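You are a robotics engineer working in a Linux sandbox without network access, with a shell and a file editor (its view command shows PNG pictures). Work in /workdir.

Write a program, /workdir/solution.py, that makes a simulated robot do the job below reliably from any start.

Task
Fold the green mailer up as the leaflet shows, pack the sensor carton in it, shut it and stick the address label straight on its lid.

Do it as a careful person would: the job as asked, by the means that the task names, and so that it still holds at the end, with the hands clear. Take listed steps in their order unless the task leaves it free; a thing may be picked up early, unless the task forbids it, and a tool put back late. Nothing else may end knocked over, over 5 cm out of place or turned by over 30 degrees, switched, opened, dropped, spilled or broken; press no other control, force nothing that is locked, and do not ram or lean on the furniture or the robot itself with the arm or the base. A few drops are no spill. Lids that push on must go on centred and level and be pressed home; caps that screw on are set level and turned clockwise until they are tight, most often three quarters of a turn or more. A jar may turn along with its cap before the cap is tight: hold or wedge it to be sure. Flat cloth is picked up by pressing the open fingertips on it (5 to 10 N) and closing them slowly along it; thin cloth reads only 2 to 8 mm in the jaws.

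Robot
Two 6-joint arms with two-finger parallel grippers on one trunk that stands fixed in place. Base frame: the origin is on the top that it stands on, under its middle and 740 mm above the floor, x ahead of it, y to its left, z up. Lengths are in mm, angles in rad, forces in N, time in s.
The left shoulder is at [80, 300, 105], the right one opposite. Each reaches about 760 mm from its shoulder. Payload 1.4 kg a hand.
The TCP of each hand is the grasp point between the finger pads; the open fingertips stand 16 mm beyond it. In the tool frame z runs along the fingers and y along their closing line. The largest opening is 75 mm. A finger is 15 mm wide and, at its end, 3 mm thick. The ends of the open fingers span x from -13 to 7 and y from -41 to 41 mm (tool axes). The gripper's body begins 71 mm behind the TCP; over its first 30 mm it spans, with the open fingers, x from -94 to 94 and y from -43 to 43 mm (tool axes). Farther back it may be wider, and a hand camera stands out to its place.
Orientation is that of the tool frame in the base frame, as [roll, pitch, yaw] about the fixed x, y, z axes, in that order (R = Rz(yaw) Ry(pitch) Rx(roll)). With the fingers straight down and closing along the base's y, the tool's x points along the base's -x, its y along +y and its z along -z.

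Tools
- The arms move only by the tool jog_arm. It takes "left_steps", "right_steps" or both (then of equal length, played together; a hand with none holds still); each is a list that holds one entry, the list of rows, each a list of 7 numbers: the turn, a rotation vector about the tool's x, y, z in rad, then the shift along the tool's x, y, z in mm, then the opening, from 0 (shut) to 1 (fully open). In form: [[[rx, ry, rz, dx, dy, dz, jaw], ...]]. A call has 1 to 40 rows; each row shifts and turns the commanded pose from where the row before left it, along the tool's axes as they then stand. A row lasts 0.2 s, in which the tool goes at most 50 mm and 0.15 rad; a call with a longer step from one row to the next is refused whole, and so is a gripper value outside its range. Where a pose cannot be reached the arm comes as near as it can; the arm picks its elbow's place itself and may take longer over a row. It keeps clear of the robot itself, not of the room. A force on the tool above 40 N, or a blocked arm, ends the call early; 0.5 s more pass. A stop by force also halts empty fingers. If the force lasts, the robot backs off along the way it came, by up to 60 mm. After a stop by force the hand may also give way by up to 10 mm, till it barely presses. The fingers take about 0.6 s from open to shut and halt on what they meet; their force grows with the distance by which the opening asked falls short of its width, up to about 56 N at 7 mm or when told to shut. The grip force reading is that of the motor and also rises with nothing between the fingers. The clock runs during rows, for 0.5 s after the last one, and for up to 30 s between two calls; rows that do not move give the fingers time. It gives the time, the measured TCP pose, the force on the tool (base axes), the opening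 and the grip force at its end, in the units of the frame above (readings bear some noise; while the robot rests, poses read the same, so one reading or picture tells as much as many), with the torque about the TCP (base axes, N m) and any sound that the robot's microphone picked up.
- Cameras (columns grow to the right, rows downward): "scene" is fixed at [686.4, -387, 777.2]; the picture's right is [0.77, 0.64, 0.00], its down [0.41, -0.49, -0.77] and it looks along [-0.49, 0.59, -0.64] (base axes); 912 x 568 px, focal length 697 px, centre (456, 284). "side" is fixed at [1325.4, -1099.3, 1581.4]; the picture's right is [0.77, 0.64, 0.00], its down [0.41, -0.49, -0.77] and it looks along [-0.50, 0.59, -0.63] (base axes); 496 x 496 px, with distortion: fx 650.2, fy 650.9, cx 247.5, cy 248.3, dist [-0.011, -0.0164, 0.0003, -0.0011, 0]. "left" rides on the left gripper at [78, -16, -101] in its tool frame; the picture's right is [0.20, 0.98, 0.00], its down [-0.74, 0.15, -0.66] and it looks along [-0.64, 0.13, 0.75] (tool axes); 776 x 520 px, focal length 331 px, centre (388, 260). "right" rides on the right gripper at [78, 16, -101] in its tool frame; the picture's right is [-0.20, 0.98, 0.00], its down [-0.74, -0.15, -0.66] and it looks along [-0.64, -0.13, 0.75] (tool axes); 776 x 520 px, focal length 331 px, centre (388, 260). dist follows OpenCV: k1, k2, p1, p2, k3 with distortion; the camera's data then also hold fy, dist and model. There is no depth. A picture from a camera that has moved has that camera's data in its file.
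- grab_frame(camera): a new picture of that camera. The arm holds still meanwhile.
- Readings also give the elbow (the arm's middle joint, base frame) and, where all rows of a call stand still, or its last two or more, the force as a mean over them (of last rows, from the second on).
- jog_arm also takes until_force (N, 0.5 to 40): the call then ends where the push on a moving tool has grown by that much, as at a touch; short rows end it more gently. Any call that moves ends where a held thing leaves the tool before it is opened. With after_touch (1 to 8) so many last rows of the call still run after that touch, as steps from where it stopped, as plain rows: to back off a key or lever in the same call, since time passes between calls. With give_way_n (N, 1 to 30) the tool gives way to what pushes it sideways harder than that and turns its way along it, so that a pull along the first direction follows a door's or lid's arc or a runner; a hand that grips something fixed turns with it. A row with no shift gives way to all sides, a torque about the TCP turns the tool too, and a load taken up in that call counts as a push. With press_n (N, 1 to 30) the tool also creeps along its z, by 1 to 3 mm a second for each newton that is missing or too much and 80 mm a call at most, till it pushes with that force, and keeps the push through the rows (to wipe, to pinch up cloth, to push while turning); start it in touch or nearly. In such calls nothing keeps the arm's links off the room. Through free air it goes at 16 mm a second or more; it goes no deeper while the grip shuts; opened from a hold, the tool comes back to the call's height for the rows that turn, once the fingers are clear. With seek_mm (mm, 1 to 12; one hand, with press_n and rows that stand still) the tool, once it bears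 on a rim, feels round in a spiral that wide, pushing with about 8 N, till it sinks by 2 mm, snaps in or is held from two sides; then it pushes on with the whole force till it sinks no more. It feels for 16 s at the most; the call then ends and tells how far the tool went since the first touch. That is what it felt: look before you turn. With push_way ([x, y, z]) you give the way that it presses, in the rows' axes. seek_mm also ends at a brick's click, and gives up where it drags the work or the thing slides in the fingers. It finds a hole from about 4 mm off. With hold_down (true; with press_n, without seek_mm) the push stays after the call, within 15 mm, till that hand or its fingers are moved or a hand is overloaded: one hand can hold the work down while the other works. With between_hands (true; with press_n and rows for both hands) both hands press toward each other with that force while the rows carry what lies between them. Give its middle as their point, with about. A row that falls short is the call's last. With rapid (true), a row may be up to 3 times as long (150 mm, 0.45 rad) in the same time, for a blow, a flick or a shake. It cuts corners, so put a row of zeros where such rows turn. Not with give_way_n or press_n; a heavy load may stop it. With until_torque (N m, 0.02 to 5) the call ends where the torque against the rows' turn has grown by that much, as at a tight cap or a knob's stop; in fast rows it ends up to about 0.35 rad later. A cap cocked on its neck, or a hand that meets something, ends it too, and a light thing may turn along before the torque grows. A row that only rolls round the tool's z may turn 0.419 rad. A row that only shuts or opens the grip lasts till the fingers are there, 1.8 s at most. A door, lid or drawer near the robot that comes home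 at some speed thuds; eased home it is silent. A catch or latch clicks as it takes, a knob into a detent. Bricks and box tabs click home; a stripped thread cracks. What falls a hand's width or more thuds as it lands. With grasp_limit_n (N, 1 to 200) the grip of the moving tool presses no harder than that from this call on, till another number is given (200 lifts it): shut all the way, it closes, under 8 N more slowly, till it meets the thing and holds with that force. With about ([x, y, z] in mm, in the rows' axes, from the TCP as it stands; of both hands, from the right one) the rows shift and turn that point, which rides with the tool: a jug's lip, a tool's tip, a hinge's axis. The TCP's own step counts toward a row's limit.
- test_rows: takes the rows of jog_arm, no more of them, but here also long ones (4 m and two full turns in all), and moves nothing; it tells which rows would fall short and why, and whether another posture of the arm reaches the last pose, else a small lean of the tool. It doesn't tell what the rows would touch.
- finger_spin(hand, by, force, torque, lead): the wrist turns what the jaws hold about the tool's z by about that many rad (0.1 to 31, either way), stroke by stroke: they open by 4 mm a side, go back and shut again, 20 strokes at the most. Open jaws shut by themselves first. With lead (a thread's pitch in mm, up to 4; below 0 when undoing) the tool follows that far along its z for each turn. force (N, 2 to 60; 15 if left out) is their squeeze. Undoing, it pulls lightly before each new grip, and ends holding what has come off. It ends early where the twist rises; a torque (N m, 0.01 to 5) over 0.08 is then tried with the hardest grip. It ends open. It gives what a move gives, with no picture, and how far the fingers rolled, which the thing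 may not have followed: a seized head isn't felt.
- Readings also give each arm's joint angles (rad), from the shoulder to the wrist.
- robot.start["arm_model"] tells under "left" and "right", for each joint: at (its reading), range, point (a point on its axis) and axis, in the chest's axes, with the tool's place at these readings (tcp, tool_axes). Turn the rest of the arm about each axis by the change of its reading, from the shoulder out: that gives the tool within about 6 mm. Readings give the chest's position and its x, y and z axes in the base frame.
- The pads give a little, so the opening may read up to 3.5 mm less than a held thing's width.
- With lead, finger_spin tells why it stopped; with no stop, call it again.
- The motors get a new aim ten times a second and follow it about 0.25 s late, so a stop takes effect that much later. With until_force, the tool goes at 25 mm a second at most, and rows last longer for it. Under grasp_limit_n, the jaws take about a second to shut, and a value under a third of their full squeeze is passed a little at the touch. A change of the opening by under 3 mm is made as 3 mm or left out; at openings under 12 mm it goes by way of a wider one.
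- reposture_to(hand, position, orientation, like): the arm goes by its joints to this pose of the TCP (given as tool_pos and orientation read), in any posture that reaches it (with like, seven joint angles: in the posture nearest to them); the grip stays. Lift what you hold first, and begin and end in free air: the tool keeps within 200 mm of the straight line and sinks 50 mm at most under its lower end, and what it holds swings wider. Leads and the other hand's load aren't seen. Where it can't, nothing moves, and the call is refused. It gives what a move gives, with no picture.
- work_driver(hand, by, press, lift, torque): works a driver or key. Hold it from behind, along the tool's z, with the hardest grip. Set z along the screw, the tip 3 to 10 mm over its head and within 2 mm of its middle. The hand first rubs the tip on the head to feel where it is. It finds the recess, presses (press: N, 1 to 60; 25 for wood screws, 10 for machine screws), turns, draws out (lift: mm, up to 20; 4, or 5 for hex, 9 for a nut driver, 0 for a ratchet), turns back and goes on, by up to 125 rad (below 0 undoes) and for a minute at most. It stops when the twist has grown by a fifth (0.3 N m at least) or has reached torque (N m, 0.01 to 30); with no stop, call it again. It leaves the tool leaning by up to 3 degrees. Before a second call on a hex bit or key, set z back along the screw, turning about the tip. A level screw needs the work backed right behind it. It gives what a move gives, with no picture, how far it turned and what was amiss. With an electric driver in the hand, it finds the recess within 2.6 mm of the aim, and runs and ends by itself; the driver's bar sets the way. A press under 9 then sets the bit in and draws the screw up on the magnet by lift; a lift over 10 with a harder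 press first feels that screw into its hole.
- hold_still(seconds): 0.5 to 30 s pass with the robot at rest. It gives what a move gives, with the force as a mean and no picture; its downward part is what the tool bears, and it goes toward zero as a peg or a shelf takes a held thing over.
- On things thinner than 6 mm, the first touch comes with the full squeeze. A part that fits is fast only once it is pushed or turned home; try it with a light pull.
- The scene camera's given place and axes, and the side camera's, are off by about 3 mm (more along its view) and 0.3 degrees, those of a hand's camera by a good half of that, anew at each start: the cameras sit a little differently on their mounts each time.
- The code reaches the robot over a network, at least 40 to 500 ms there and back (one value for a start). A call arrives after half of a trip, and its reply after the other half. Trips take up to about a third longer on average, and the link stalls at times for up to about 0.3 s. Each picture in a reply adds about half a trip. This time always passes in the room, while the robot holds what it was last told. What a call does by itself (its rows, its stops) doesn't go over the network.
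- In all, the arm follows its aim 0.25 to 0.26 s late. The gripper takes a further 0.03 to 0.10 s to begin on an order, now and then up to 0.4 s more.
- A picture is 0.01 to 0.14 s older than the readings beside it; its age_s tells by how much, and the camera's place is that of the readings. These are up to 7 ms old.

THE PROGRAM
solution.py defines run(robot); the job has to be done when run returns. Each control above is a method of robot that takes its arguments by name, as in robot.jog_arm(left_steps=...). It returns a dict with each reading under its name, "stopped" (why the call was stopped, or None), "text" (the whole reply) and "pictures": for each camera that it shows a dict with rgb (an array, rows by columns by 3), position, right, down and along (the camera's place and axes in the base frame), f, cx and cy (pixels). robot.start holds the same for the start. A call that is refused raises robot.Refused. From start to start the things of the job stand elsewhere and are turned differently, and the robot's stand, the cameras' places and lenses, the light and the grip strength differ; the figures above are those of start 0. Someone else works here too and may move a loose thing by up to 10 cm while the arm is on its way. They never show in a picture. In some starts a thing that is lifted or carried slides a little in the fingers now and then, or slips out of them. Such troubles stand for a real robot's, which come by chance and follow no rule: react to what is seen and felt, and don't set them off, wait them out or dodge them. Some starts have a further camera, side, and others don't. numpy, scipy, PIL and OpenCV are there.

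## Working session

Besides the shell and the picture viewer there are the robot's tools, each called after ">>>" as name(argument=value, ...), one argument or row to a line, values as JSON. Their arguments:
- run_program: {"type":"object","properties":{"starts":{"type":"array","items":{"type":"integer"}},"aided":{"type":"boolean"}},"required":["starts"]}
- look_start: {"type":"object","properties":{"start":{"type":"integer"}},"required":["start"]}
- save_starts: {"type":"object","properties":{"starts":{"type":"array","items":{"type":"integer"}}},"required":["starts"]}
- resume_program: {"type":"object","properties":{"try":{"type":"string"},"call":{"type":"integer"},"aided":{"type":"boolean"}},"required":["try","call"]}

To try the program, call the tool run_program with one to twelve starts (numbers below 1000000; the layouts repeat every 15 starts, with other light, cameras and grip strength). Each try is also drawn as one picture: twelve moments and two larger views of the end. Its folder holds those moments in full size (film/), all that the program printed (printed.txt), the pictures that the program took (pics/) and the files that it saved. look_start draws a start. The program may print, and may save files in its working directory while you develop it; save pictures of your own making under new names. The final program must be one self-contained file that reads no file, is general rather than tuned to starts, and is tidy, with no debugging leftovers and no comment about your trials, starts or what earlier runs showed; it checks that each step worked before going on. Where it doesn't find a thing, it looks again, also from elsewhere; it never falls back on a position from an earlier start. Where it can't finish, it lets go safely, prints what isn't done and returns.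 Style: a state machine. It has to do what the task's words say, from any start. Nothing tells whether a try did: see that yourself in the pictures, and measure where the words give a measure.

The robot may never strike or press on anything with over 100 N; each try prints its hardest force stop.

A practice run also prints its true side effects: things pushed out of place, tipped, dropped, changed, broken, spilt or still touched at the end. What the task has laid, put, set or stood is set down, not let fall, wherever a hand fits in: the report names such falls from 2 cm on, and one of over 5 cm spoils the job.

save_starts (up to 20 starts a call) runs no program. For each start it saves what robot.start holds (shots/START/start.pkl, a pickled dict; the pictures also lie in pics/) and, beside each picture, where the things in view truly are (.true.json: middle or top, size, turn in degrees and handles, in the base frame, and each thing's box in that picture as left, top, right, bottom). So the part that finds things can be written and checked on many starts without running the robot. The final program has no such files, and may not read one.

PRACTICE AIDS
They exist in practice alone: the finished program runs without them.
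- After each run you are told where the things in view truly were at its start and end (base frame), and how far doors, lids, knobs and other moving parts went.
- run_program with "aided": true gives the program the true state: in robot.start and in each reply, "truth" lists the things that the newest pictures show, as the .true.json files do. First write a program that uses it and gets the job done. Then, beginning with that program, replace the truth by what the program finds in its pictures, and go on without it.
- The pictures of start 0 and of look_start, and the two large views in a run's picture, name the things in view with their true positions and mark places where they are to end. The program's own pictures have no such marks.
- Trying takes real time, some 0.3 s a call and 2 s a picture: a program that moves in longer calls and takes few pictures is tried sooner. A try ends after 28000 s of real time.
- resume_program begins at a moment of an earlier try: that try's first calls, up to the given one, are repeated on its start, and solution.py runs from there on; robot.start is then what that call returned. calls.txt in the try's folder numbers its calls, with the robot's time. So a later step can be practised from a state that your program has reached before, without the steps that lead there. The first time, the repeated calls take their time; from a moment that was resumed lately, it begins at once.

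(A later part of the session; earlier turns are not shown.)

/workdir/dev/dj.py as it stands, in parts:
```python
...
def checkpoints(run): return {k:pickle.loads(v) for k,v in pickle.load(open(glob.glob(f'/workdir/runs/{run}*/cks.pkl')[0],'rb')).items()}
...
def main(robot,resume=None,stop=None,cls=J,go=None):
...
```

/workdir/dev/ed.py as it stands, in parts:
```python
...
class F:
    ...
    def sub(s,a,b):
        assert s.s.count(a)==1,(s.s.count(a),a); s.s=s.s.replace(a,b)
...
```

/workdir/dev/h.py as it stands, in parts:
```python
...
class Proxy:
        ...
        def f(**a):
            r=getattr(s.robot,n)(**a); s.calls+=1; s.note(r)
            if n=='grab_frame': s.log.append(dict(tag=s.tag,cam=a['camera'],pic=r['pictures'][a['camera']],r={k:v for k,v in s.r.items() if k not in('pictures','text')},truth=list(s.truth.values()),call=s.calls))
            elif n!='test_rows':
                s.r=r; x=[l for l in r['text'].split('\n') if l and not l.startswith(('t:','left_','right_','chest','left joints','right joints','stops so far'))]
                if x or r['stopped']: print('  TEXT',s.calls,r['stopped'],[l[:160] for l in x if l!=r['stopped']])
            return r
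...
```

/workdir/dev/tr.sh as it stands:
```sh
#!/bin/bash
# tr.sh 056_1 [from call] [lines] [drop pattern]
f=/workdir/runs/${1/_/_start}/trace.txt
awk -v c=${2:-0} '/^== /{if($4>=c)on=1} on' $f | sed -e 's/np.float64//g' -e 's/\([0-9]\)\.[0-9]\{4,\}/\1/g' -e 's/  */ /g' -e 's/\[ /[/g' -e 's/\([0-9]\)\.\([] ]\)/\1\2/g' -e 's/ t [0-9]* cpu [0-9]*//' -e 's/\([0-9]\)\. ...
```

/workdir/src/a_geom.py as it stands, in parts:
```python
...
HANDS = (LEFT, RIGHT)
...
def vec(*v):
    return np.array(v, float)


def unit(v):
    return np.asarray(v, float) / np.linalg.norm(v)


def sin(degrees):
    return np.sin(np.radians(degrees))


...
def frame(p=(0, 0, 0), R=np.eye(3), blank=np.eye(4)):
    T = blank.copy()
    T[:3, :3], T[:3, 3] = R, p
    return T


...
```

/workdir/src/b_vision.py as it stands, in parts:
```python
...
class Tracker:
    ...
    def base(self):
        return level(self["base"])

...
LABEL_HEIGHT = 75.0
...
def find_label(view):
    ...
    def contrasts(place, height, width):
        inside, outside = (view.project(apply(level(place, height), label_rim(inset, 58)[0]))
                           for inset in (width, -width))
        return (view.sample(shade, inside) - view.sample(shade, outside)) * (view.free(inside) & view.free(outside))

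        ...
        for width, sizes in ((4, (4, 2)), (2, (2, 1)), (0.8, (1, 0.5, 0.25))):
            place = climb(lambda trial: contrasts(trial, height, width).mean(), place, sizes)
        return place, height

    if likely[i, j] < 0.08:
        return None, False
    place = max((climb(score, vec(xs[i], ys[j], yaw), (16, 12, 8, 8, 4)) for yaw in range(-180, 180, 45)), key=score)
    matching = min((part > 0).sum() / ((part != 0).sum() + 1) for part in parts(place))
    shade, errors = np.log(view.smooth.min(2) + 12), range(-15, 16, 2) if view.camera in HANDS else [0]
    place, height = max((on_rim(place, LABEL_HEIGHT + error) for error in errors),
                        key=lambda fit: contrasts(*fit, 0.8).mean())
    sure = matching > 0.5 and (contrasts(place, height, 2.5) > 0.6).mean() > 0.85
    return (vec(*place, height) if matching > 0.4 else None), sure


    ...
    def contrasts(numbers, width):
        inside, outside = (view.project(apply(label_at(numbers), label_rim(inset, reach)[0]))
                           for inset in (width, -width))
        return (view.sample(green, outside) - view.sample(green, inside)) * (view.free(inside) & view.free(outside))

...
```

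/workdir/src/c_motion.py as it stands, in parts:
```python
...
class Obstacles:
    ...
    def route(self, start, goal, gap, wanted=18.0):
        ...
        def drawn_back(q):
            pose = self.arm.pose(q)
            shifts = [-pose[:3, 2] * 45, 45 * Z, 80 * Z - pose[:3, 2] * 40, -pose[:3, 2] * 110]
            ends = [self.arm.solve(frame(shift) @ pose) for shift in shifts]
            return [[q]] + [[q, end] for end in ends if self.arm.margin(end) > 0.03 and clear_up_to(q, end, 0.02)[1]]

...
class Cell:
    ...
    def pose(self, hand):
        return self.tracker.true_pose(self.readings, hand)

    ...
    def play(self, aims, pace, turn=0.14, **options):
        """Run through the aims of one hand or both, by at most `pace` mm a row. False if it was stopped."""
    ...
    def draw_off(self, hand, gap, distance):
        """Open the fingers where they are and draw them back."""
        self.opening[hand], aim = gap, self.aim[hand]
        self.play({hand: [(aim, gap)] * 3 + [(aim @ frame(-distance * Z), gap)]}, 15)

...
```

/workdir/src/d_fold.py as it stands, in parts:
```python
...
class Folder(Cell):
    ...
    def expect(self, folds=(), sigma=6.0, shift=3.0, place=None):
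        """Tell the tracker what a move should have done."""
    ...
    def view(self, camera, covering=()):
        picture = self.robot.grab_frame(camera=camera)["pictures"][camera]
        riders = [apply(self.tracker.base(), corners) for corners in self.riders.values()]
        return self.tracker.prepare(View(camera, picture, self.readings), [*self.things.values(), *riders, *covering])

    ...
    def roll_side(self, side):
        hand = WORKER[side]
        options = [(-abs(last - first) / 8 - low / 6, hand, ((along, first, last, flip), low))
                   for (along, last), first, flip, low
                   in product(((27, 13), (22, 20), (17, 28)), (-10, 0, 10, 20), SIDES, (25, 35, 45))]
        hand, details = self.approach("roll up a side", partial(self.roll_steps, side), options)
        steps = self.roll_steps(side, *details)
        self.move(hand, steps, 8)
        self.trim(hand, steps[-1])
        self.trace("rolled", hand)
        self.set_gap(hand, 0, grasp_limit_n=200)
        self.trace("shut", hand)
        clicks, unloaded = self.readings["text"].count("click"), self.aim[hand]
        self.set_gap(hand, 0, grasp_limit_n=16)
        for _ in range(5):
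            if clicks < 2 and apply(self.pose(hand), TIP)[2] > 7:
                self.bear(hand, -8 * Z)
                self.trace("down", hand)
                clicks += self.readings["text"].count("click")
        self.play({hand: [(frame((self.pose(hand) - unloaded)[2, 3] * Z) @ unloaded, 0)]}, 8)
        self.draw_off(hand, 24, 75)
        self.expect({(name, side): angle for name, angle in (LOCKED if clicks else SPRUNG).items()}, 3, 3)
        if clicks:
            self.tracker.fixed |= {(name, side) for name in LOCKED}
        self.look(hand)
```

```bash
cd /workdir; sed -n 1,100p src/b_vision.py; cat dev/ed.py; cat dev/dds.sh
```

```text
from a_geom import *
from functools import partial


# ---------------------------------------------------------------- pictures

AREA = 60.0  # mm2 of wrong colour that weigh as much as a slight surprise
MAST = [(vec(-5, 0, 60), vec(-200, 0, 680), 26), (vec(0, 0, 0), 60 * Z, 52)]


class View:
    """A picture with the readings that belong to it."""

    def __init__(self, camera, picture, readings):
        self.camera, self.readings, self.rgb = camera, readings, picture["rgb"]
        self.f, self.centre = picture["f"], vec(picture["cx"], picture["cy"]) - 0.5
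        self.given = frame(picture["position"],
                           orthonormal(np.column_stack([picture[k] for k in ("right", "down", "along")])))
        self.pose = self.given
        self.smooth = cv2.GaussianBlur(self.rgb.astype(np.float32), (0, 0), 0.8)
        r, g, b = np.moveaxis(self.smooth, 2, 0)
        self.excess = np.minimum(g - r, 4 * (g - b) + 0.4 * g)
        self.green = self.excess / (g + r + 20)
        self.hidden, self.shrink = np.zeros(self.green.shape, np.uint8), 4 if camera in HANDS else 2

    def project(self, points):
        local = apply(inv(self.pose), points)
        return self.centre + self.f * local[..., :2] / np.maximum(local[..., 2:], 1e-3)

    def rays(self, pixels):
        flat = (np.asarray(pixels, float) - self.centre) / self.f
        return np.concatenate([flat, np.ones(flat.shape[:-1] + (1,))], -1) @ self.pose[:3, :3].T

    def on_level(self, pixels, height):
        rays = self.rays(pixels)
        return self.pose[:3, 3] + rays * ((height - self.pose[2, 3]) / rays[..., 2:])

    def inside(self, pixels, border=3):
        size = vec(*self.green.shape[::-1])
        return ((pixels > border) & (pixels < size - 1 - border)).all(-1)

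    def sample(self, image, pixels):
        return map_coordinates(image, [pixels[..., 1], pixels[..., 0]], order=1, mode="nearest")

    def free(self, pixels):
        return self.inside(pixels) & (self.sample(self.hidden, pixels) == 0)

    def cover(self, hulls, shrink=1):
        """The mask of what convex bodies cover, `shrink` times smaller than the picture."""
        mask, back = np.zeros(self.green[::shrink, ::shrink].shape, np.uint8), inv(self.pose)
        for hull in hulls:
            local = apply(back, hull)
            ahead = local[:, 2] > 12
            if not ahead.all():
                near, local = local[~ahead], local[ahead]
                share = (local[:, None, 2:] - 12) / (local[:, None, 2:] - near[:, 2:])
                local = np.vstack([local, (local[:, None] * (1 - share) + near * share).reshape(-1, 3)])
            if len(local):
                pixels = (self.centre + self.f * local[:, :2] / local[:, 2:]) * 8 / shrink
                cv2.fillConvexPoly(mask, cv2.convexHull(pixels.astype(np.int32)), 1, shift=3)
        return mask

    def hide(self, hulls):
        self.hidden = cv2.dilate(self.cover(hulls), np.ones((7, 7), np.uint8))
        evidence = np.clip((self.green - 0.07) / 0.04, np.where(self.hidden, 0, -1), 1)
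        distance = 140 if self.camera in HANDS else np.linalg.norm(self.pose[:3, 3] - 300 * X)
        self.evidence = evidence[::self.shrink, ::self.shrink] * (self.shrink * distance / self.f) ** 2

    def silhouette(self, frames):
        return self.cover([apply(T, PANELS[name].slab) for name, T in frames.items()])

    def overlap(self, frames):
        eye = self.pose[:3, 3]
        faces = [apply(T, PANELS[name].faces[int((eye - T[:3, 3]) @ T[:3, 2] > CARD / 2)]) for name, T in frames.items()]
        return (self.evidence * self.cover(faces, self.shrink)).sum()

    def from_above(self, xs, ys, height, image):
        """`image` laid out on a level plane (rows by x, columns by y), and where that is really seen."""
        grid = np.stack([*np.meshgrid(xs, ys, indexing="ij"), np.full((len(xs), len(ys)), height)], -1)
        pixels = self.project(grid).astype(np.float32)
        return cv2.remap(image, pixels[..., 0], pixels[..., 1], cv2.INTER_LINEAR), self.free(pixels)

    def green_ends(self, pixels, normals, reach):
        """How far along each normal the green ends, nearest first; nan where it doesn't within reach."""
        steps = np.arange(-np.ceil(reach.max()) - 4, np.ceil(reach.max()) + 4.1, 1.0)
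        line = pixels[:, None] + normals[:, None] * steps[:, None]
        excess, green, free = self.sample(self.excess, line), self.sample(self.green, line), self.free(line)
        fall = excess[:, 1:-3] - excess[:, 3:-1]
        before, peak, after = fall[:, :-2], fall[:, 1:-1], fall[:, 2:]
        within = green[:, :-6]
        beyond = np.minimum(np.minimum(green[:, 4:-2], green[:, 5:-1]), green[:, 6:])
        good = ((peak >= before) & (peak > after) & (peak > 0.2 * excess[:, :-6]) & (within > 0.05)
                & (beyond < 0.5 * within) & free[:, :-6] & free[:, 6:])
        where = steps[3:-3] + 0.5 * (before - after) / np.minimum(before - 2 * peak + after, -1e-6)
        distance = np.where(good & (np.abs(where) < reach[:, None]), np.abs(where), np.inf)
        nearest = distance.argmin(1)[:, None]
        return np.where(np.isfinite(distance.min(1)), np.take_along_axis(where, nearest, 1)[:, 0], np.nan)


def find_table_edge(view):
"""edit helpers"""
class F:
    def __init__(s,n): s.n='/workdir/src/'+n; s.s=open(s.n).read()
    def __enter__(s): return s
    def __exit__(s,t,*a):
        if t is None: open(s.n,'w').write(s.s)
    def sub(s,a,b):
        assert s.s.count(a)==1,(s.s.count(a),a); s.s=s.s.replace(a,b)
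    def all(s,a,b):
        assert a in s.s,a; s.s=s.s.replace(a,b)
    def cut(s,a,b,new=''):
        i=s.s.index(a); j=s.s.index(b,i+1) if b else len(s.s); s.s=s.s[:i]+new+s.s[j:]
#!/bin/bash
# compact dry runs
for n in "$@"; do echo $n; done | xargs -P2 -I{} sh -c 'python3 dd.py {} > /tmp/dd_{}.txt 2>&1'
for n in "$@"; do python3 - $n <<'P'
import sys,re
o=[]
for l in open(f'/tmp/dd_{sys.argv[1]}.txt'):
    m=re.match(r'\s+room (\S+) (\w+) \w+ (\w+)',l)
    if m: o.append(f'{m[2][:4]}{m[3][:1].upper()}{m[1]}')
    elif l.startswith(('Trying','Not','Done','robot','Trace','  DRY')) or 'Error' in l: o.append('<'+l.strip()[-60:]+'>')
print(sys.argv[1],*o[:48])
P
done
```

```bash
cd /workdir/dev; python3 - <<'P'
from ed import F
with F('b_vision.py') as f:
    f.sub("""    shade, errors = np.log(view.smooth.min(2) + 12), range(-15, 16, 2) if view.camera in HANDS else [0]
""","""    steep = unit(view.pose[:3, 3] - (*place[:2], LABEL_HEIGHT))[2] > sin(45)
    shade, errors = np.log(view.smooth.min(2) + 12), range(-15, 16, 2) if view.camera in HANDS and steep else [0]
""")
    f.sub("""    sure = matching > 0.5 and (contrasts(place, height, 2.5) > 0.6).mean() > 0.85
    return (vec(*place, height) if matching > 0.4 else None), sure""","""    sure = matching > 0.5 and (contrasts(place, height, 2.5) > 0.6).mean() > 0.85
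    return (vec(*place, height) if matching > 0.4 else None), sure and (steep or view.camera not in HANDS)""")
with F('c_motion.py') as f:
    f.sub("""            shifts = [-pose[:3, 2] * 45, 45 * Z, 80 * Z - pose[:3, 2] * 40, -pose[:3, 2] * 110]
""","""            shifts = [-pose[:3, 2] * 45, 45 * Z, 80 * Z - pose[:3, 2] * 40, -pose[:3, 2] * 110,
                      90 * Y, -90 * Y, -70 * X]
""")
with F('d_fold.py') as f:
    f.sub("""        self.draw_off(hand, 24, 75)
        self.expect({(name, side)""","""        self.draw_off(hand, 24, 75)
        self.play({hand: [(frame(self.tracker.base()[:3, 1] * side * 80) @ self.aim[hand], 24)]}, 20)
        self.expect({(name, side)""")
P
cat dj.py | head -0; cat dry.py | head -80; cat h.py
```

```text
"""python3 dry.py [run prefix|sN] : runs exp.run on a kinematic stand-in"""
from h import *
import mont,io,contextlib
class Fake:
    dry=True
    def __init__(s,st,r={},truth=None):
        s.st=st; s.truth=truth; s.load({**st,**r},st['arm_model'])
    def load(s,r,model,aim=None):
        s.start={**r,'arm_model':model,'truth':s.truth}; s.r=dict(s.start); s.k={h:Arm(s.start,h) for h in HANDS}; s.T=dict(aim) if aim else {h:read_pose(s.r,h) for h in HANDS}; s.rows=0
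    def test_rows(s,**a): return {'text':''}
    def reposture_to(s,hand,position,orientation,like): s.T[hand]=frame(position,Rotation.from_euler('xyz',orientation).as_matrix()); return dict(s.r,text='',stopped=None)
    def hold_still(s,**a): return dict(s.r,text='',stopped=None)
    def jog_arm(s,**a):
        s.r=dict(s.r,text='',stopped=None,truth=None); s.rows+=3+max(len(v[0]) for k,v in a.items() if 'steps' in k)
        for h in HANDS:
            q=read_joints(s.r,h)
            for r in a.get(h+'_steps',[[]])[0]:
                assert np.linalg.norm(r[:3])<.15 and np.linalg.norm(r[3:6])<50
                s.T[h]=s.T[h]@frame(r[3:6],rotv(r[:3])); q1=s.k[h].solve(s.T[h]); m=s.k[h].margin(q1); q=q if q1 is None else q1; s.r[h+'_finger_gap']=max(2.4,75*r[6])
                if m<-.03: print('  DRY short',h,q.round(2).tolist())
            s.r[h+'_tool_pos']=s.T[h][:3,3]; s.r[h+'_orientation']=Rotation.from_matrix(s.T[h][:3,:3]).as_euler('xyz'); s.r[h+'_joint angles']=np.insert(q,2,0)
        return s.r
    def grab_frame(s,camera): return {'pictures':{camera:s.st['pictures'][camera]}}
def fake(a):
    if a.startswith('s'):
        n=int(a[1:]); r={}; truth=json.load(open(glob.glob(f'/workdir/shots/{n}/pics/*scene*.true.json')[0]))
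    else: l=mont.load(a)[-1]; r,truth=l['r'],l['truth']; n=int(glob.glob(f'/workdir/runs/{a}*')[0].split('start')[1])%15
    return Fake(pickle.load(open(f'/workdir/shots/{n}/start.pkl','rb')),r,truth['things'] if isinstance(truth,dict) else truth)
if __name__=='__main__':
    import exp
    f=fake(sys.argv[1] if len(sys.argv)>1 else 's8'); t0=time.time(); exp.run(f); print('dry ok, robot s',f.rows*.2,'cpu',round(time.time()-t0,1))
"""development harness: logging proxy, checkpoints, truth"""
import sys,os,pickle,glob,json,time
sys.path.insert(0,'/workdir/src')
from c_motion import *
np.set_printoptions(precision=1,suppress=True,linewidth=200)
TN={'front wall':'front','back wall':'back','lid':'lid','tuck flap':'tuck'}
for s_,w in ((1,'right'),(-1,'left')):
    TN.update({w+' front ear':('front ear',s_),w+' back ear':('back ear',s_),w+' outer wall':('outer',s_),w+' wall top':('top',s_),w+' inner wall':('inner',s_),w+' lid wing':('wing',s_)})
def ab(n): return n[:2].upper() if isinstance(n,str) else ''.join(w[0] for w in n[0].split())+'+-'[n[1]<0]
class Proxy:
    def __init__(s,robot,model=None,calls=0):
        s.robot=robot; s.start=dict(robot.start); s.calls=calls; s.log=[]; s.truth={}; s.Refused=getattr(robot,'Refused',Exception); s.r=s.start; s.dry=getattr(robot,'dry',False) is True; s.tag=''
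        if model: s.start['arm_model']=model
        s.note(s.start)
    def note(s,r):
        for t in r.get('truth') or []: s.truth[t['name'].replace('green mailer','').strip()]=t
    def __getattr__(s,n):
        def f(**a):
            r=getattr(s.robot,n)(**a); s.calls+=1; s.note(r)
            if n=='grab_frame': s.log.append(dict(tag=s.tag,cam=a['camera'],pic=r['pictures'][a['camera']],r={k:v for k,v in s.r.items() if k not in('pictures','text')},truth=list(s.truth.values()),call=s.calls))
            elif n!='test_rows':
                s.r=r; x=[l for l in r['text'].split('\n') if l and not l.startswith(('t:','left_','right_','chest','left joints','right joints','stops so far'))]
                if x or r['stopped']: print('  TEXT',s.calls,r['stopped'],[l[:160] for l in x if l!=r['stopped']])
            return r
        return f
    def save(s):
        if not s.dry: pickle.dump(s.log,open('log.pkl','wb'))
    def angles(s): return {TN[n]:t['now'] for n,t in s.truth.items() if n in TN}
    def base(s): t=s.truth['']; return vec(t['centre'][0],t['centre'][1],(t['yaw']-90+180)%360-180)
    def done(s,n):
        A=s.angles(); ok=lambda k:A.get(('outer',k),0)>88 and A.get(('top',k),0)+A.get(('inner',k),0)>176
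        return (ok(1) and ok(-1)) if n in('front','back') else not isinstance(n,str) and n[0]!='wing' and ok(n[1])
    def ang(s,*tag):
        print(*tag,' '.join(f"{ab(n)}={a:.0f}" for n,a in s.angles().items() if abs(a)>1.5 and not s.done(n)),'|',s.base(),s.truth['']['tilt'],'c%d'%s.calls,flush=True)
def adopt(c):
    """put the truth into the tracker"""
    p=c.robot; t=c.tracker
    if p.dry and getattr(c,'adopted',0): return
    c.adopted=1; b=p.base(); d=b-t['base']; d[2]=(d[2]+180)%360-180
    if abs(d[2])>90: b[2]+=180; d[2]=(d[2]+360)%360-180
    if np.abs(d).max()>1.5: t.reset('base',b,[1,1,.6])
    for n,a in p.angles().items(): t.reset(n,a,1 if abs(a)>1 else .2)
def see(c,*cams,tag=''):
    c.robot.tag=tag
    for cam in cams:
        v=c.view(cam)
        if not c.robot.dry: m=sum(c.tracker.update(v,3).values()); c.robot.log[-1]['tracker']=(c.tracker.x.copy(),c.tracker.P.copy()); print('  see',cam[0],m,end='')
    print()
def checkpoint(c,name):
    p=c.robot
    if p.dry: return
    d={k:v for k,v in c.__dict__.items() if k not in('robot','readings','arms','tracker')}
    pickle.dump(dict(d=d,x=c.tracker.x,P=c.tracker.P,calls=p.calls,model=p.start['arm_model'],truth=p.truth,r={k:v for k,v in c.readings.items() if k!='pictures'}),open(f'ck_{name}.pkl','wb')); print('CHECKPOINT',name,p.calls)
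def begin(robot,ck=None,start=None,calls=0,cls=None):
    cls=cls or Cell
    if ck:
        k=pickle.load(open(glob.glob('/workdir/runs/%s*/ck_%s.pkl'%ck)[0],'rb'))
        if getattr(robot,'dry',0) is True: robot.load(k['r'],k['model'],k['d']['aim'])
        p=Proxy(robot,k['model'],k['calls']); p.truth={**k['truth'],**({} if p.dry else p.truth)}; p.start={**k['r'],**p.start}; p.r=p.start
        c=cls(p); c.__dict__.update(k['d']); c.tracker.x,c.tracker.P=k['x'],k['P']; return c,p
    p=Proxy(robot,pickle.load(open(f'/workdir/shots/{start%15}/start.pkl','rb'))['arm_model'] if start is not None else None,calls); return cls(p),p
def show(c,h,tag='',pt=TIP):
    T=inv(c.tracker.base())@c.pose(h); print(' ',tag,h[0],apply(T,pt),'z',T[:3,2].round(2).tolist(),'F',vec(*c.readings[h+'_contact_force']),'gap',c.gap(h),'grip',c.readings[h+'_gripper_force'])
```

```bash
cd /workdir/dev; cat >> dj.py <<'P'
def auto(robot,*runs,**kw):
    """fresh run, or resume from the checkpoint of one of these runs that matches robot.start"""
    st=robot.start
    if st['t']<1: return main(robot,**kw)
    def d(k): return abs(k['r']['t']-st['t'])/200+sum(np.abs(np.array(k['r'][h+'_joint angles'])-st[h+'_joint angles']).sum() for h in HANDS)
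    e,run,call=min((d(k),run,call) for run in runs for call,k in checkpoints(run).items())
    print('resumes',run,call,round(e,3)); main(robot,resume=(run,call),**kw)
P
cat > exp.py <<'P'
from dj import *
def run(robot): auto(robot,'057_start0')
P
./tr.sh 057_0 300 60; sed -n 1,12p ../runs/057_start0/calls.txt | cut -c1-150
```

```text
== lock_sides call 304
 look 94 l 354/411 1s err [1 -2 0] i-+3 LI+5
 roll up a side ((22,20,20,-1),35) l [25 -226 31] F[0 0 0] gap 13/0 FR=89 fe-=88 fe+=83 o-=27 BA=80 be-=85 be+=85 LI=-4 | [341 -50 -180]
 rolled l [20 -78 27] F[-1 -1 1] gap 26/1 FR=89 fe-=89 fe+=83 o-=88 t-=71 i-=86 BA=81 be-=89 be+=85 LI=-4 | [341 -50 -180]
 shut l [20 -85 26 ] F[-2 0 2] gap 8/56 FR=89 fe+=83 BA=82 be+=85 LI=-4 | [341 -50 179]
 down l [21 -85 25 ] F[-1 0 12] gap 9/19 FR=89 fe+=83 BA=82 be+=85 LI=-4 | [341 -50 179]
 down l [21 -85 24] F[-4 2 18] gap 9/19 FR=89 fe+=83 BA=82 be+=85 LI=-4 | [341 -50 179]
 down l [23 -85 19] F[-2 1 23] gap 9/19 FR=89 fe+=83 BA=82 be+=85 LI=-4 | [341 -50 179]
 TEXT 318 None ['heard: click, click']
 down l [24 -86 6] F[0 1 25] gap 9/17 FR=89 fe+=83 BA=86 be+=85 LI=-4 | [341 -50 179]
 look 96 l 361/413 2s err [2 -3 0] be+-3 LI+6
== lock_sides call 322
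 tip the mailer (((88,55),0,-1),) r [63 55 74] F[0 0 0] gap 18/0 FR=89 fe+=83 BA=88 be+=85 | [341 -49 179]
 tipped r [54 93 48 ] F[0 -3 8] gap 2/55 FR=89 fe+=86 o+=52 BA=88 be+=85 | [344 -84 -179] 52 c334
 down r [54 53 35] F[-1 0 1] gap 2/56 FR=89 fe+=83 o+=27 BA=88 be+=85 | [345 -49 -180] 2 c336
== lock_sides call 339
 holds l [59 -42 39] F[0 -3 16] gap 2/56 FR=89 fe+=83 o+=26 BA=88 be+=84 | [338 54 179] 1 c351
== lock_sides call 352
 roll up a side ((27,10,13,1),25) r [23 228 29 ] F[1 -2 0] gap 14/0 FR=89 fe+=83 o+=26 BA=88 be+=84 | [337 54 179] 1 c357
 rolled r [24 79 26] F[0 1 2] gap 25/1 FR=89 fe+=89 o+=89 BA=88 t+=98 i+=58 be+=89 | [338 55 179] 1 c360
 shut r [25 87 26] F[-2 -1 5] gap 8/56 | [338 54 179]
 down r [26 86 25] F[1 1 9] gap 9/19 | [338 54 179]
 down r [26 86 24] F[-2 0 17] gap 9/19 | [338 54 179]
 TEXT 365 None ['heard: click, click']
 down r [26 88 21] F[-1 -2 25] gap 9/16 | [338 54 179]
== lock_sides call 369
== pack_carton call 369 carton [209 177 16 ] yaw -90 tilt 0 z [0, 32]
Trying again to pack the carton: found no free way for the right arm.
== pack_carton call 383 carton [207 178 16 ] yaw -90 tilt 0 z [0, 32]
 found the carton scene pics 113 113 [124 -121 87 ] true ([125, -120, 16], 89)
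 holds l [59 -39 39] F[0 2 20] gap 2/56 | [338 1 -180] 1 c395
== pack_carton call 396 carton [213 121 16] yaw -91 tilt 0 z [0, 32]
 found the carton scene pics 118 118 [126 -120 88 ] true ([125, -120, 16], 89)
 pack the carton (-15,1,-90,8,-4) l [218 119 80] F[0 -1 0] gap 74/0 | [338 1 -180]
Trying again to pack the carton: the carton is not where it was.
== pack_carton call 411 carton [213 121 16] yaw -91 tilt 0 z [0, 32]
 found the carton right pics 124 125 [127 -120 89 ] true ([125, -120, 16], 89)
 pack the carton (-15,1,-90,8,-8) l [215 121 80 ] F[0 0 1] gap 74/0 | [338 1 -180]
Trying again to pack the carton: the carton is not where it was.
== pack_carton call 425 carton [213 121 16] yaw -91 tilt 0 z [0, 32]
 found the carton right pics 131 132 [126 -122 88] true ([125, -120, 16], 89)
 look 132 l 351/372 1s err [1 -1 0] be--3
 pack the carton (-15,1,-90,8,-8) l [215 120 79] F[1 -2 1] gap 75/0 | [338 1 -180]
Trying again to pack the carton: the carton is not where it was.
 look 134 l 561/599 1s err [1 -2 0] be--3
 look 136 r 374/408 1s err [1 -1 0] be--3
== pack_carton call 439 carton [213 121 16] yaw -91 tilt 0 z [0, 32]
Not done: could not pack the carton, nor do what comes after that.
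1 0.2 s grab_frame
2 3.1 s test_rows
3 6.4 s jog_arm
4 9.7 s jog_arm
5 9.9 s grab_frame
6 15.5 s jog_arm
7 20.1 s jog_arm
8 20.2 s grab_frame
9 22.2 s jog_arm
10 22.4 s grab_frame
11 24.6 s jog_arm
12 24.7 s grab_frame
```

>>> resume_program(
  try="057_start0",
  call=369,
  aided=true,
)

```text
start 0: the program ran to its end; ended at 1440 s after 240 calls; force stops 0; side effects: none; picture: runs/058_start0/film.png
truly, at the start (base frame, mm): green mailer middle [261.0, 243.0, 2.0], turned 127.0 degrees; sensor carton middle [125.0, -120.0, 16.0], turned 89.0 degrees; green mailer inside top [258.0, 241.0, 3.0], turned 127.0 degrees; address label middle [138.0, 550.0, 75.0], turned 89.0 degrees; green mailer front wall middle [330.0, 294.0, 2.0], turned to 0.0 degrees (shut 90.0, open 0.0); green mailer left front ear middle [395.0, 206.0, 2.0], turned to -0.0 degrees (shut 90.0, open 0.0); green mailer right front ear middle [263.0, 382.0, 2.0], turned to -0.0 degrees (shut 90.0, open 0.0); green mailer left outer wall middle [332.0, 149.0, 2.0], turned to -0.0 degrees (shut 90.0, open 0.0); green mailer left wall top middle [351.0, 123.0, 2.0], turned to 0.0 degrees (shut 90.0, open 0.0); green mailer left inner wall middle [370.0, 98.0, 2.0], turned to 0.0 degrees (shut 90.0, open 0.0); green mailer right outer wall middle [191.0, 338.0, 2.0], turned to -0.0 degrees (shut 90.0, open 0.0); green mailer back wall middle [193.0, 192.0, 2.0], turned to -0.0 degrees (shut 90.0, open 0.0); green mailer left back ear middle [260.0, 105.0, 2.0], turned to 0.0 degrees (shut 90.0, open 0.0); green mailer right wall top middle [172.0, 363.0, 2.0], turned to 0.0 degrees (shut 90.0, open 0.0); green mailer right inner wall middle [153.0, 389.0, 2.0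], turned to 0.0 degrees (shut 90.0, open 0.0); green mailer right back ear middle [128.0, 281.0, 2.0], turned to 0.0 degrees (shut 90.0, open 0.0)
truly, at the end (base frame, mm): green mailer middle [254.0, -62.0, 2.0], turned -94.0 degrees; sensor carton middle [262.0, -59.0, 19.0], turned 85.0 degrees; address label middle [138.0, 550.0, 75.0], turned 89.0 degrees; label feeder middle [102.0, 551.0, 38.0], turned 89.0 degrees; green mailer right wall top middle [247.0, -147.0, 60.0], turned to 81.2 degrees (shut 90.0, open 0.0); green mailer right outer wall middle [247.0, -150.0, 31.0], turned to 89.6 degrees (shut 90.0, open 0.0); green mailer right front ear middle [216.0, -145.0, 29.0], turned to 89.5 degrees (shut 90.0, open 0.0); green mailer right lid wing middle [243.0, -139.0, 55.0], turned to 88.5 degrees (shut 90.0, open 0.0); green mailer right inner wall middle [247.0, -143.0, 32.0], turned to 98.0 degrees (shut 90.0, open 0.0); green mailer right back ear middle [278.0, -149.0, 29.0], turned to 89.5 degrees (shut 90.0, open 0.0)
truly, parts that move: green mailer front wall turns from 90 (shut) to 0 (open) degrees: 0 at the start, 0 to 139 on the way, 90.8 at the end; green mailer left front ear turns from 90 (shut) to 0 (open) degrees: -0 at the start, -6.2 to 170.9 on the way, 89.5 at the end; green mailer right front ear turns from 90 (shut) to 0 (open) degrees: -0 at the start, -6.2 to 159.4 on the way, 89.5 at the end; green mailer left outer wall turns from 90 (shut) to 0 (open) degrees: -0 at the start, -0 to 90.3 on the way, 89.5 at the end; green mailer left wall top turns from 90 (shut) to 0 (open) degrees: 0 at the start, 0 to 95.4 on the way, 91.8 at the end; green mailer left inner wall turns from 90 (shut) to 0 (open) degrees: 0 at the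 start, 0 to 111 on the way, 87.5 at the end; green mailer right outer wall turns from 90 (shut) to 0 (open) degrees: -0 at the start, -0 to 89.9 on the way, 89.6 at the end; green mailer back wall turns from 90 (shut) to 0 (open) degrees: -0 at the start, -3.6 to 138.8 on the way, 91.3 at the end
resumes 057_start0 369 0.002
Not done: could not press the lid home, nor do what comes after that.
```

>>> run_program(
  starts=[1,2,6,3],
  aided=true,
)

```text
start 1: the program ran to its end; ended at 1501 s after 574 calls; force stops 0; side effects: post label is still touched; picture: runs/059_start1/film.png
truly, at the start (base frame, mm): green mailer middle [199.0, 242.0, 2.0], turned 103.0 degrees; sensor carton middle [136.0, -116.0, 16.0], turned 91.0 degrees; green mailer inside top [195.0, 241.0, 3.0], turned 103.0 degrees; address label middle [124.0, 554.0, 75.0], turned 91.0 degrees; green mailer front wall middle [282.0, 262.0, 2.0], turned to 0.0 degrees (shut 90.0, open 0.0); green mailer right front ear middle [256.0, 368.0, 2.0], turned to -0.0 degrees (shut 90.0, open 0.0); green mailer left front ear middle [307.0, 154.0, 2.0], turned to -0.0 degrees (shut 90.0, open 0.0); green mailer right outer wall middle [172.0, 356.0, 2.0], turned to -0.0 degrees (shut 90.0, open 0.0); green mailer left outer wall middle [226.0, 127.0, 2.0], turned to -0.0 degrees (shut 90.0, open 0.0); green mailer right wall top middle [164.0, 388.0, 2.0], turned to 0.0 degrees (shut 90.0, open 0.0); green mailer left wall top middle [234.0, 96.0, 2.0], turned to 0.0 degrees (shut 90.0, open 0.0); green mailer right inner wall middle [157.0, 418.0, 2.0], turned to 0.0 degrees (shut 90.0, open 0.0); green mailer left inner wall middle [241.0, 65.0, 2.0], turned to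 0.0 degrees (shut 90.0, open 0.0); green mailer back wall middle [116.0, 222.0, 2.0], turned to -0.0 degrees (shut 90.0, open 0.0); green mailer right back ear middle [92.0, 329.0, 2.0], turned to 0.0 degrees (shut 90.0, open 0.0); green mailer left back ear middle [143.0, 115.0, 2.0], turned to 0.0 degrees (shut 90.0, open 0.0)
truly, at the end (base frame, mm): green mailer middle [333.0, -29.0, 2.0], turned -93.0 degrees; sensor carton middle [333.0, -27.0, 19.0], turned 87.0 degrees; green mailer inside top [337.0, -29.0, 3.0], turned -93.0 degrees; address label middle [174.0, 538.0, 133.0], turned 65.0 degrees; label feeder middle [88.0, 554.0, 38.0], turned 91.0 degrees
truly, parts that move: green mailer front wall turns from 90 (shut) to 0 (open) degrees: 0 at the start, 0 to 139.2 on the way, 89.1 at the end; green mailer right front ear turns from 90 (shut) to 0 (open) degrees: -0 at the start, -6.5 to 165.4 on the way, 89.5 at the end; green mailer left front ear turns from 90 (shut) to 0 (open) degrees: -0 at the start, -6.5 to 158.3 on the way, 89.5 at the end; green mailer right outer wall turns from 90 (shut) to 0 (open) degrees: -0 at the start, -0 to 89.8 on the way, 89.5 at the end; green mailer left outer wall turns from 90 (shut) to 0 (open) degrees: -0 at the start, -0.1 to 90.3 on the way, 89.5 at the end; green mailer right wall top turns from 90 (shut) to 0 (open) degrees: 0 at the start, -0.2 to 98.3 on the way, 93.8 at the end; green mailer left wall top turns from 90 (shut) to 0 (open) degrees: 0 at the start, -0.1 to 95.5 on the way, 93.9 at the end; green mailer right inner wall turns from 90 (shut) to 0 (open) degrees: 0 at the start, -0.1 to 105.4 on the way, 85.5 at the end
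Trying again to stick the label on the lid: did not find the label.
 Trying again to stick the label on the lid: did not find the label.
 Trying again to stick the label on the lid: did not find the label.
 Not done: could not stick the label on the lid, nor do what comes after that.

start 2: the program ran to its end; ended at 1449 s after 581 calls; force stops 0; side effects: none; picture: runs/059_start2/film.png
truly, at the start (base frame, mm): green mailer middle [215.0, 319.0, 2.0], turned 69.0 degrees; sensor carton middle [91.0, -84.0, 16.0], turned 90.0 degrees; green mailer inside top [212.0, 320.0, 3.0], turned 69.0 degrees; address label middle [87.0, 586.0, 75.0], turned 90.0 degrees; green mailer front wall middle [295.0, 288.0, 2.0], turned to 0.0 degrees (shut 90.0, open 0.0); green mailer right front ear middle [333.0, 391.0, 2.0], turned to -0.0 degrees (shut 90.0, open 0.0); green mailer left front ear middle [255.0, 186.0, 2.0], turned to -0.0 degrees (shut 90.0, open 0.0); green mailer right outer wall middle [257.0, 428.0, 2.0], turned to -0.0 degrees (shut 90.0, open 0.0); green mailer right wall top middle [269.0, 459.0, 2.0], turned to 0.0 degrees (shut 90.0, open 0.0); green mailer right inner wall middle [280.0, 488.0, 2.0], turned to 0.0 degrees (shut 90.0, open 0.0); green mailer left outer wall middle [174.0, 209.0, 2.0], turned to -0.0 degrees (shut 90.0, open 0.0); green mailer left wall top middle [162.0, 178.0, 2.0], turned to 0.0 degrees (shut 90.0, open 0.0); green mailer back wall middle [135.0, 349.0, 2.0], turned to -0.0 degrees (shut 90.0, open 0.0); green mailer right back ear middle [176.0, 451.0, 2.0], turned to 0.0 degrees (shut 90.0, open 0.0); green mailer left inner wall middle [151.0, 149.0, 2.0], turned to 0.0 degrees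 (shut 90.0, open 0.0); green mailer left back ear middle [98.0, 246.0, 2.0], turned to 0.0 degrees (shut 90.0, open 0.0)
truly, at the end (base frame, mm): green mailer middle [266.0, -42.0, 2.0], turned -95.0 degrees; sensor carton middle [263.0, -41.0, 19.0], turned 86.0 degrees; green mailer inside top [270.0, -42.0, 3.0], turned -95.0 degrees; address label middle [87.0, 586.0, 75.0], turned 90.0 degrees; label feeder middle [51.0, 586.0, 38.0], turned 90.0 degrees; green mailer right wall top middle [258.0, -127.0, 59.0], turned to 93.3 degrees (shut 90.0, open 0.0); green mailer right outer wall middle [258.0, -130.0, 31.0], turned to 89.5 degrees (shut 90.0, open 0.0); green mailer right front ear middle [227.0, -124.0, 29.0], turned to 89.5 degrees (shut 90.0, open 0.0); green mailer right lid wing middle [255.0, -119.0, 54.0], turned to 88.5 degrees (shut 90.0, open 0.0); green mailer right back ear middle [289.0, -129.0, 29.0], turned to 89.5 degrees (shut 90.0, open 0.0)
truly, parts that move: green mailer front wall turns from 90 (shut) to 0 (open) degrees: 0 at the start, 0 to 139.8 on the way, 91 at the end; green mailer right front ear turns from 90 (shut) to 0 (open) degrees: -0 at the start, -7 to 159.5 on the way, 89.5 at the end; green mailer left front ear turns from 90 (shut) to 0 (open) degrees: -0 at the start, -25.6 to 158.6 on the way, 89.5 at the end; green mailer right outer wall turns from 90 (shut) to 0 (open) degrees: -0 at the start, -0 to 90 on the way, 89.5 at the end; green mailer right wall top turns from 90 (shut) to 0 (open) degrees: 0 at the start, -0.1 to 98.5 on the way, 93.3 at the end; green mailer right inner wall turns from 90 (shut) to 0 (open) degrees: 0 at the start, -0.1 to 111 on the way, 85.5 at the end; green mailer left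 outer wall turns from 90 (shut) to 0 (open) degrees: -0 at the start, -0 to 90.1 on the way, 89.5 at the end; green mailer left wall top turns from 90 (shut) to 0 (open) degrees: 0 at the start, -0.1 to 95.6 on the way, 91.7 at the end
Trying again to fold the ears in: the left arm met something on its way.
 Not done: could not press the lid home, nor do what comes after that.

start 6: the program ran to its end; ended at 406 s after 142 calls; force stops 0; side effects: post box on the floor; picture: runs/059_start6/film.png
truly, at the start (base frame, mm): green mailer middle [209.0, 215.0, 2.0], turned 98.0 degrees; sensor carton middle [138.0, -123.0, 16.0], turned 91.0 degrees; green mailer inside top [205.0, 214.0, 3.0], turned 98.0 degrees; address label middle [119.0, 547.0, 75.0], turned 91.0 degrees; green mailer front wall middle [294.0, 227.0, 2.0], turned to 0.0 degrees (shut 90.0, open 0.0); green mailer right front ear middle [277.0, 335.0, 2.0], turned to -0.0 degrees (shut 90.0, open 0.0); green mailer left front ear middle [308.0, 118.0, 2.0], turned to -0.0 degrees (shut 90.0, open 0.0); green mailer right outer wall middle [193.0, 331.0, 2.0], turned to -0.0 degrees (shut 90.0, open 0.0); green mailer right wall top middle [188.0, 363.0, 2.0], turned to 0.0 degrees (shut 90.0, open 0.0); green mailer right inner wall middle [183.0, 395.0, 2.0], turned to 0.0 degrees (shut 90.0, open 0.0); green mailer left outer wall middle [226.0, 98.0, 2.0], turned to -0.0 degrees (shut 90.0, open 0.0); green mailer left wall top middle [230.0, 66.0, 2.0], turned to 0.0 degrees (shut 90.0, open 0.0); green mailer right back ear middle [110.0, 311.0, 2.0], turned to 0.0 degrees (shut 90.0, open 0.0); green mailer back wall middle [124.0, 203.0, 2.0], turned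 to -0.0 degrees (shut 90.0, open 0.0); green mailer left inner wall middle [235.0, 35.0, 2.0], turned to 0.0 degrees (shut 90.0, open 0.0); green mailer left back ear middle [141.0, 94.0, 2.0], turned to 0.0 degrees (shut 90.0, open 0.0)
truly, at the end (base frame, mm): green mailer middle [517.0, 122.0, -718.0], turned -91.0 degrees; sensor carton middle [138.0, -123.0, 16.0], turned 91.0 degrees; address label middle [119.0, 547.0, 75.0], turned 91.0 degrees; label feeder middle [83.0, 546.0, 38.0], turned 91.0 degrees
truly, parts that move: green mailer front wall turns from 90 (shut) to 0 (open) degrees: 0 at the start, 0 to 87.4 on the way, 29.1 at the end; green mailer right front ear turns from 90 (shut) to 0 (open) degrees: -0 at the start, -0 to -0 on the way, 0 at the end; green mailer left front ear turns from 90 (shut) to 0 (open) degrees: -0 at the start, -0 to -0 on the way, 0 at the end; green mailer right outer wall turns from 90 (shut) to 0 (open) degrees: -0 at the start, -0 to 0.5 on the way, 0 at the end; green mailer right wall top turns from 90 (shut) to 0 (open) degrees: 0 at the start, 0 to 0 on the way, 0 at the end; green mailer right inner wall turns from 90 (shut) to 0 (open) degrees: 0 at the start, 0 to 0 on the way, 0 at the end; green mailer left outer wall turns from 90 (shut) to 0 (open) degrees: -0 at the start, -0 to 0.8 on the way, 0.3 at the end; green mailer left wall top turns from 90 (shut) to 0 (open) degrees: 0 at the start, -0.1 to 0 on the way, 0 at the end
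Trying again to fold the front wall: lost sight of the mailer.
 Trying again to fold the front wall: lost sight of the mailer.
 Trying again to fold the front wall: lost sight of the mailer.
 Not done: could not fold the front wall, nor do what comes after that.

start 3: the program ran to its end; ended at 1488 s after 620 calls; force stops 0; side effects: post label is still touched; picture: runs/059_start3/film.png
truly, at the start (base frame, mm): green mailer middle [219.0, 241.0, 2.0], turned 64.0 degrees; sensor carton middle [130.0, -105.0, 16.0], turned 91.0 degrees; green mailer inside top [215.0, 243.0, 3.0], turned 64.0 degrees; address label middle [112.0, 565.0, 75.0], turned 91.0 degrees; green mailer right front ear middle [343.0, 302.0, 2.0], turned to -0.0 degrees (shut 90.0, open 0.0); green mailer right outer wall middle [271.0, 346.0, 2.0], turned to -0.0 degrees (shut 90.0, open 0.0); green mailer right wall top middle [285.0, 376.0, 2.0], turned to 0.0 degrees (shut 90.0, open 0.0); green mailer front wall middle [295.0, 203.0, 2.0], turned to 0.0 degrees (shut 90.0, open 0.0); green mailer right inner wall middle [299.0, 404.0, 2.0], turned to 0.0 degrees (shut 90.0, open 0.0); green mailer right back ear middle [192.0, 377.0, 2.0], turned to 0.0 degrees (shut 90.0, open 0.0); green mailer left front ear middle [245.0, 105.0, 2.0], turned to -0.0 degrees (shut 90.0, open 0.0); green mailer back wall middle [142.0, 279.0, 2.0], turned to -0.0 degrees (shut 90.0, open 0.0); green mailer left outer wall middle [167.0, 136.0, 2.0], turned to -0.0 degrees (shut 90.0, open 0.0); green mailer right lid wing middle [109.0, 405.0, 2.0], turned to 0.0 degrees (shut 90.0, open 0.0); green mailer left wall top middle [152.0, 107.0, 2.0], turned to 0.0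 degrees (shut 90.0, open 0.0); green mailer left back ear middle [94.0, 180.0, 2.0], turned to 0.0 degrees (shut 90.0, open 0.0)
truly, at the end (base frame, mm): green mailer middle [340.0, -19.0, 2.0], turned -90.0 degrees; sensor carton middle [343.0, -17.0, 19.0], turned 90.0 degrees; address label middle [170.0, 533.0, 125.0], turned 64.0 degrees; label feeder middle [76.0, 564.0, 38.0], turned 91.0 degrees
truly, parts that move: green mailer right front ear turns from 90 (shut) to 0 (open) degrees: -0 at the start, -6.7 to 159.6 on the way, 89.5 at the end; green mailer right outer wall turns from 90 (shut) to 0 (open) degrees: -0 at the start, -0 to 90 on the way, 89.6 at the end; green mailer right wall top turns from 90 (shut) to 0 (open) degrees: 0 at the start, 0 to 98.3 on the way, 80.7 at the end; green mailer front wall turns from 90 (shut) to 0 (open) degrees: 0 at the start, 0 to 139.4 on the way, 89.2 at the end; green mailer right inner wall turns from 90 (shut) to 0 (open) degrees: 0 at the start, 0 to 111.2 on the way, 98.5 at the end; green mailer right back ear turns from 90 (shut) to 0 (open) degrees: 0 at the start, -7.5 to 153.7 on the way, 89.5 at the end; green mailer left front ear turns from 90 (shut) to 0 (open) degrees: -0 at the start, -6.7 to 160.1 on the way, 89.5 at the end; green mailer back wall turns from 90 (shut) to 0 (open) degrees: -0 at the start, -1.3 to 139.8 on the way, 91.2 at the end
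Trying again to stick the label on the lid: did not find the label.
 Trying again to stick the label on the lid: did not find the label.
 Trying again to stick the label on the lid: did not find the label.
 Not done: could not stick the label on the lid, nor do what comes after that.
```

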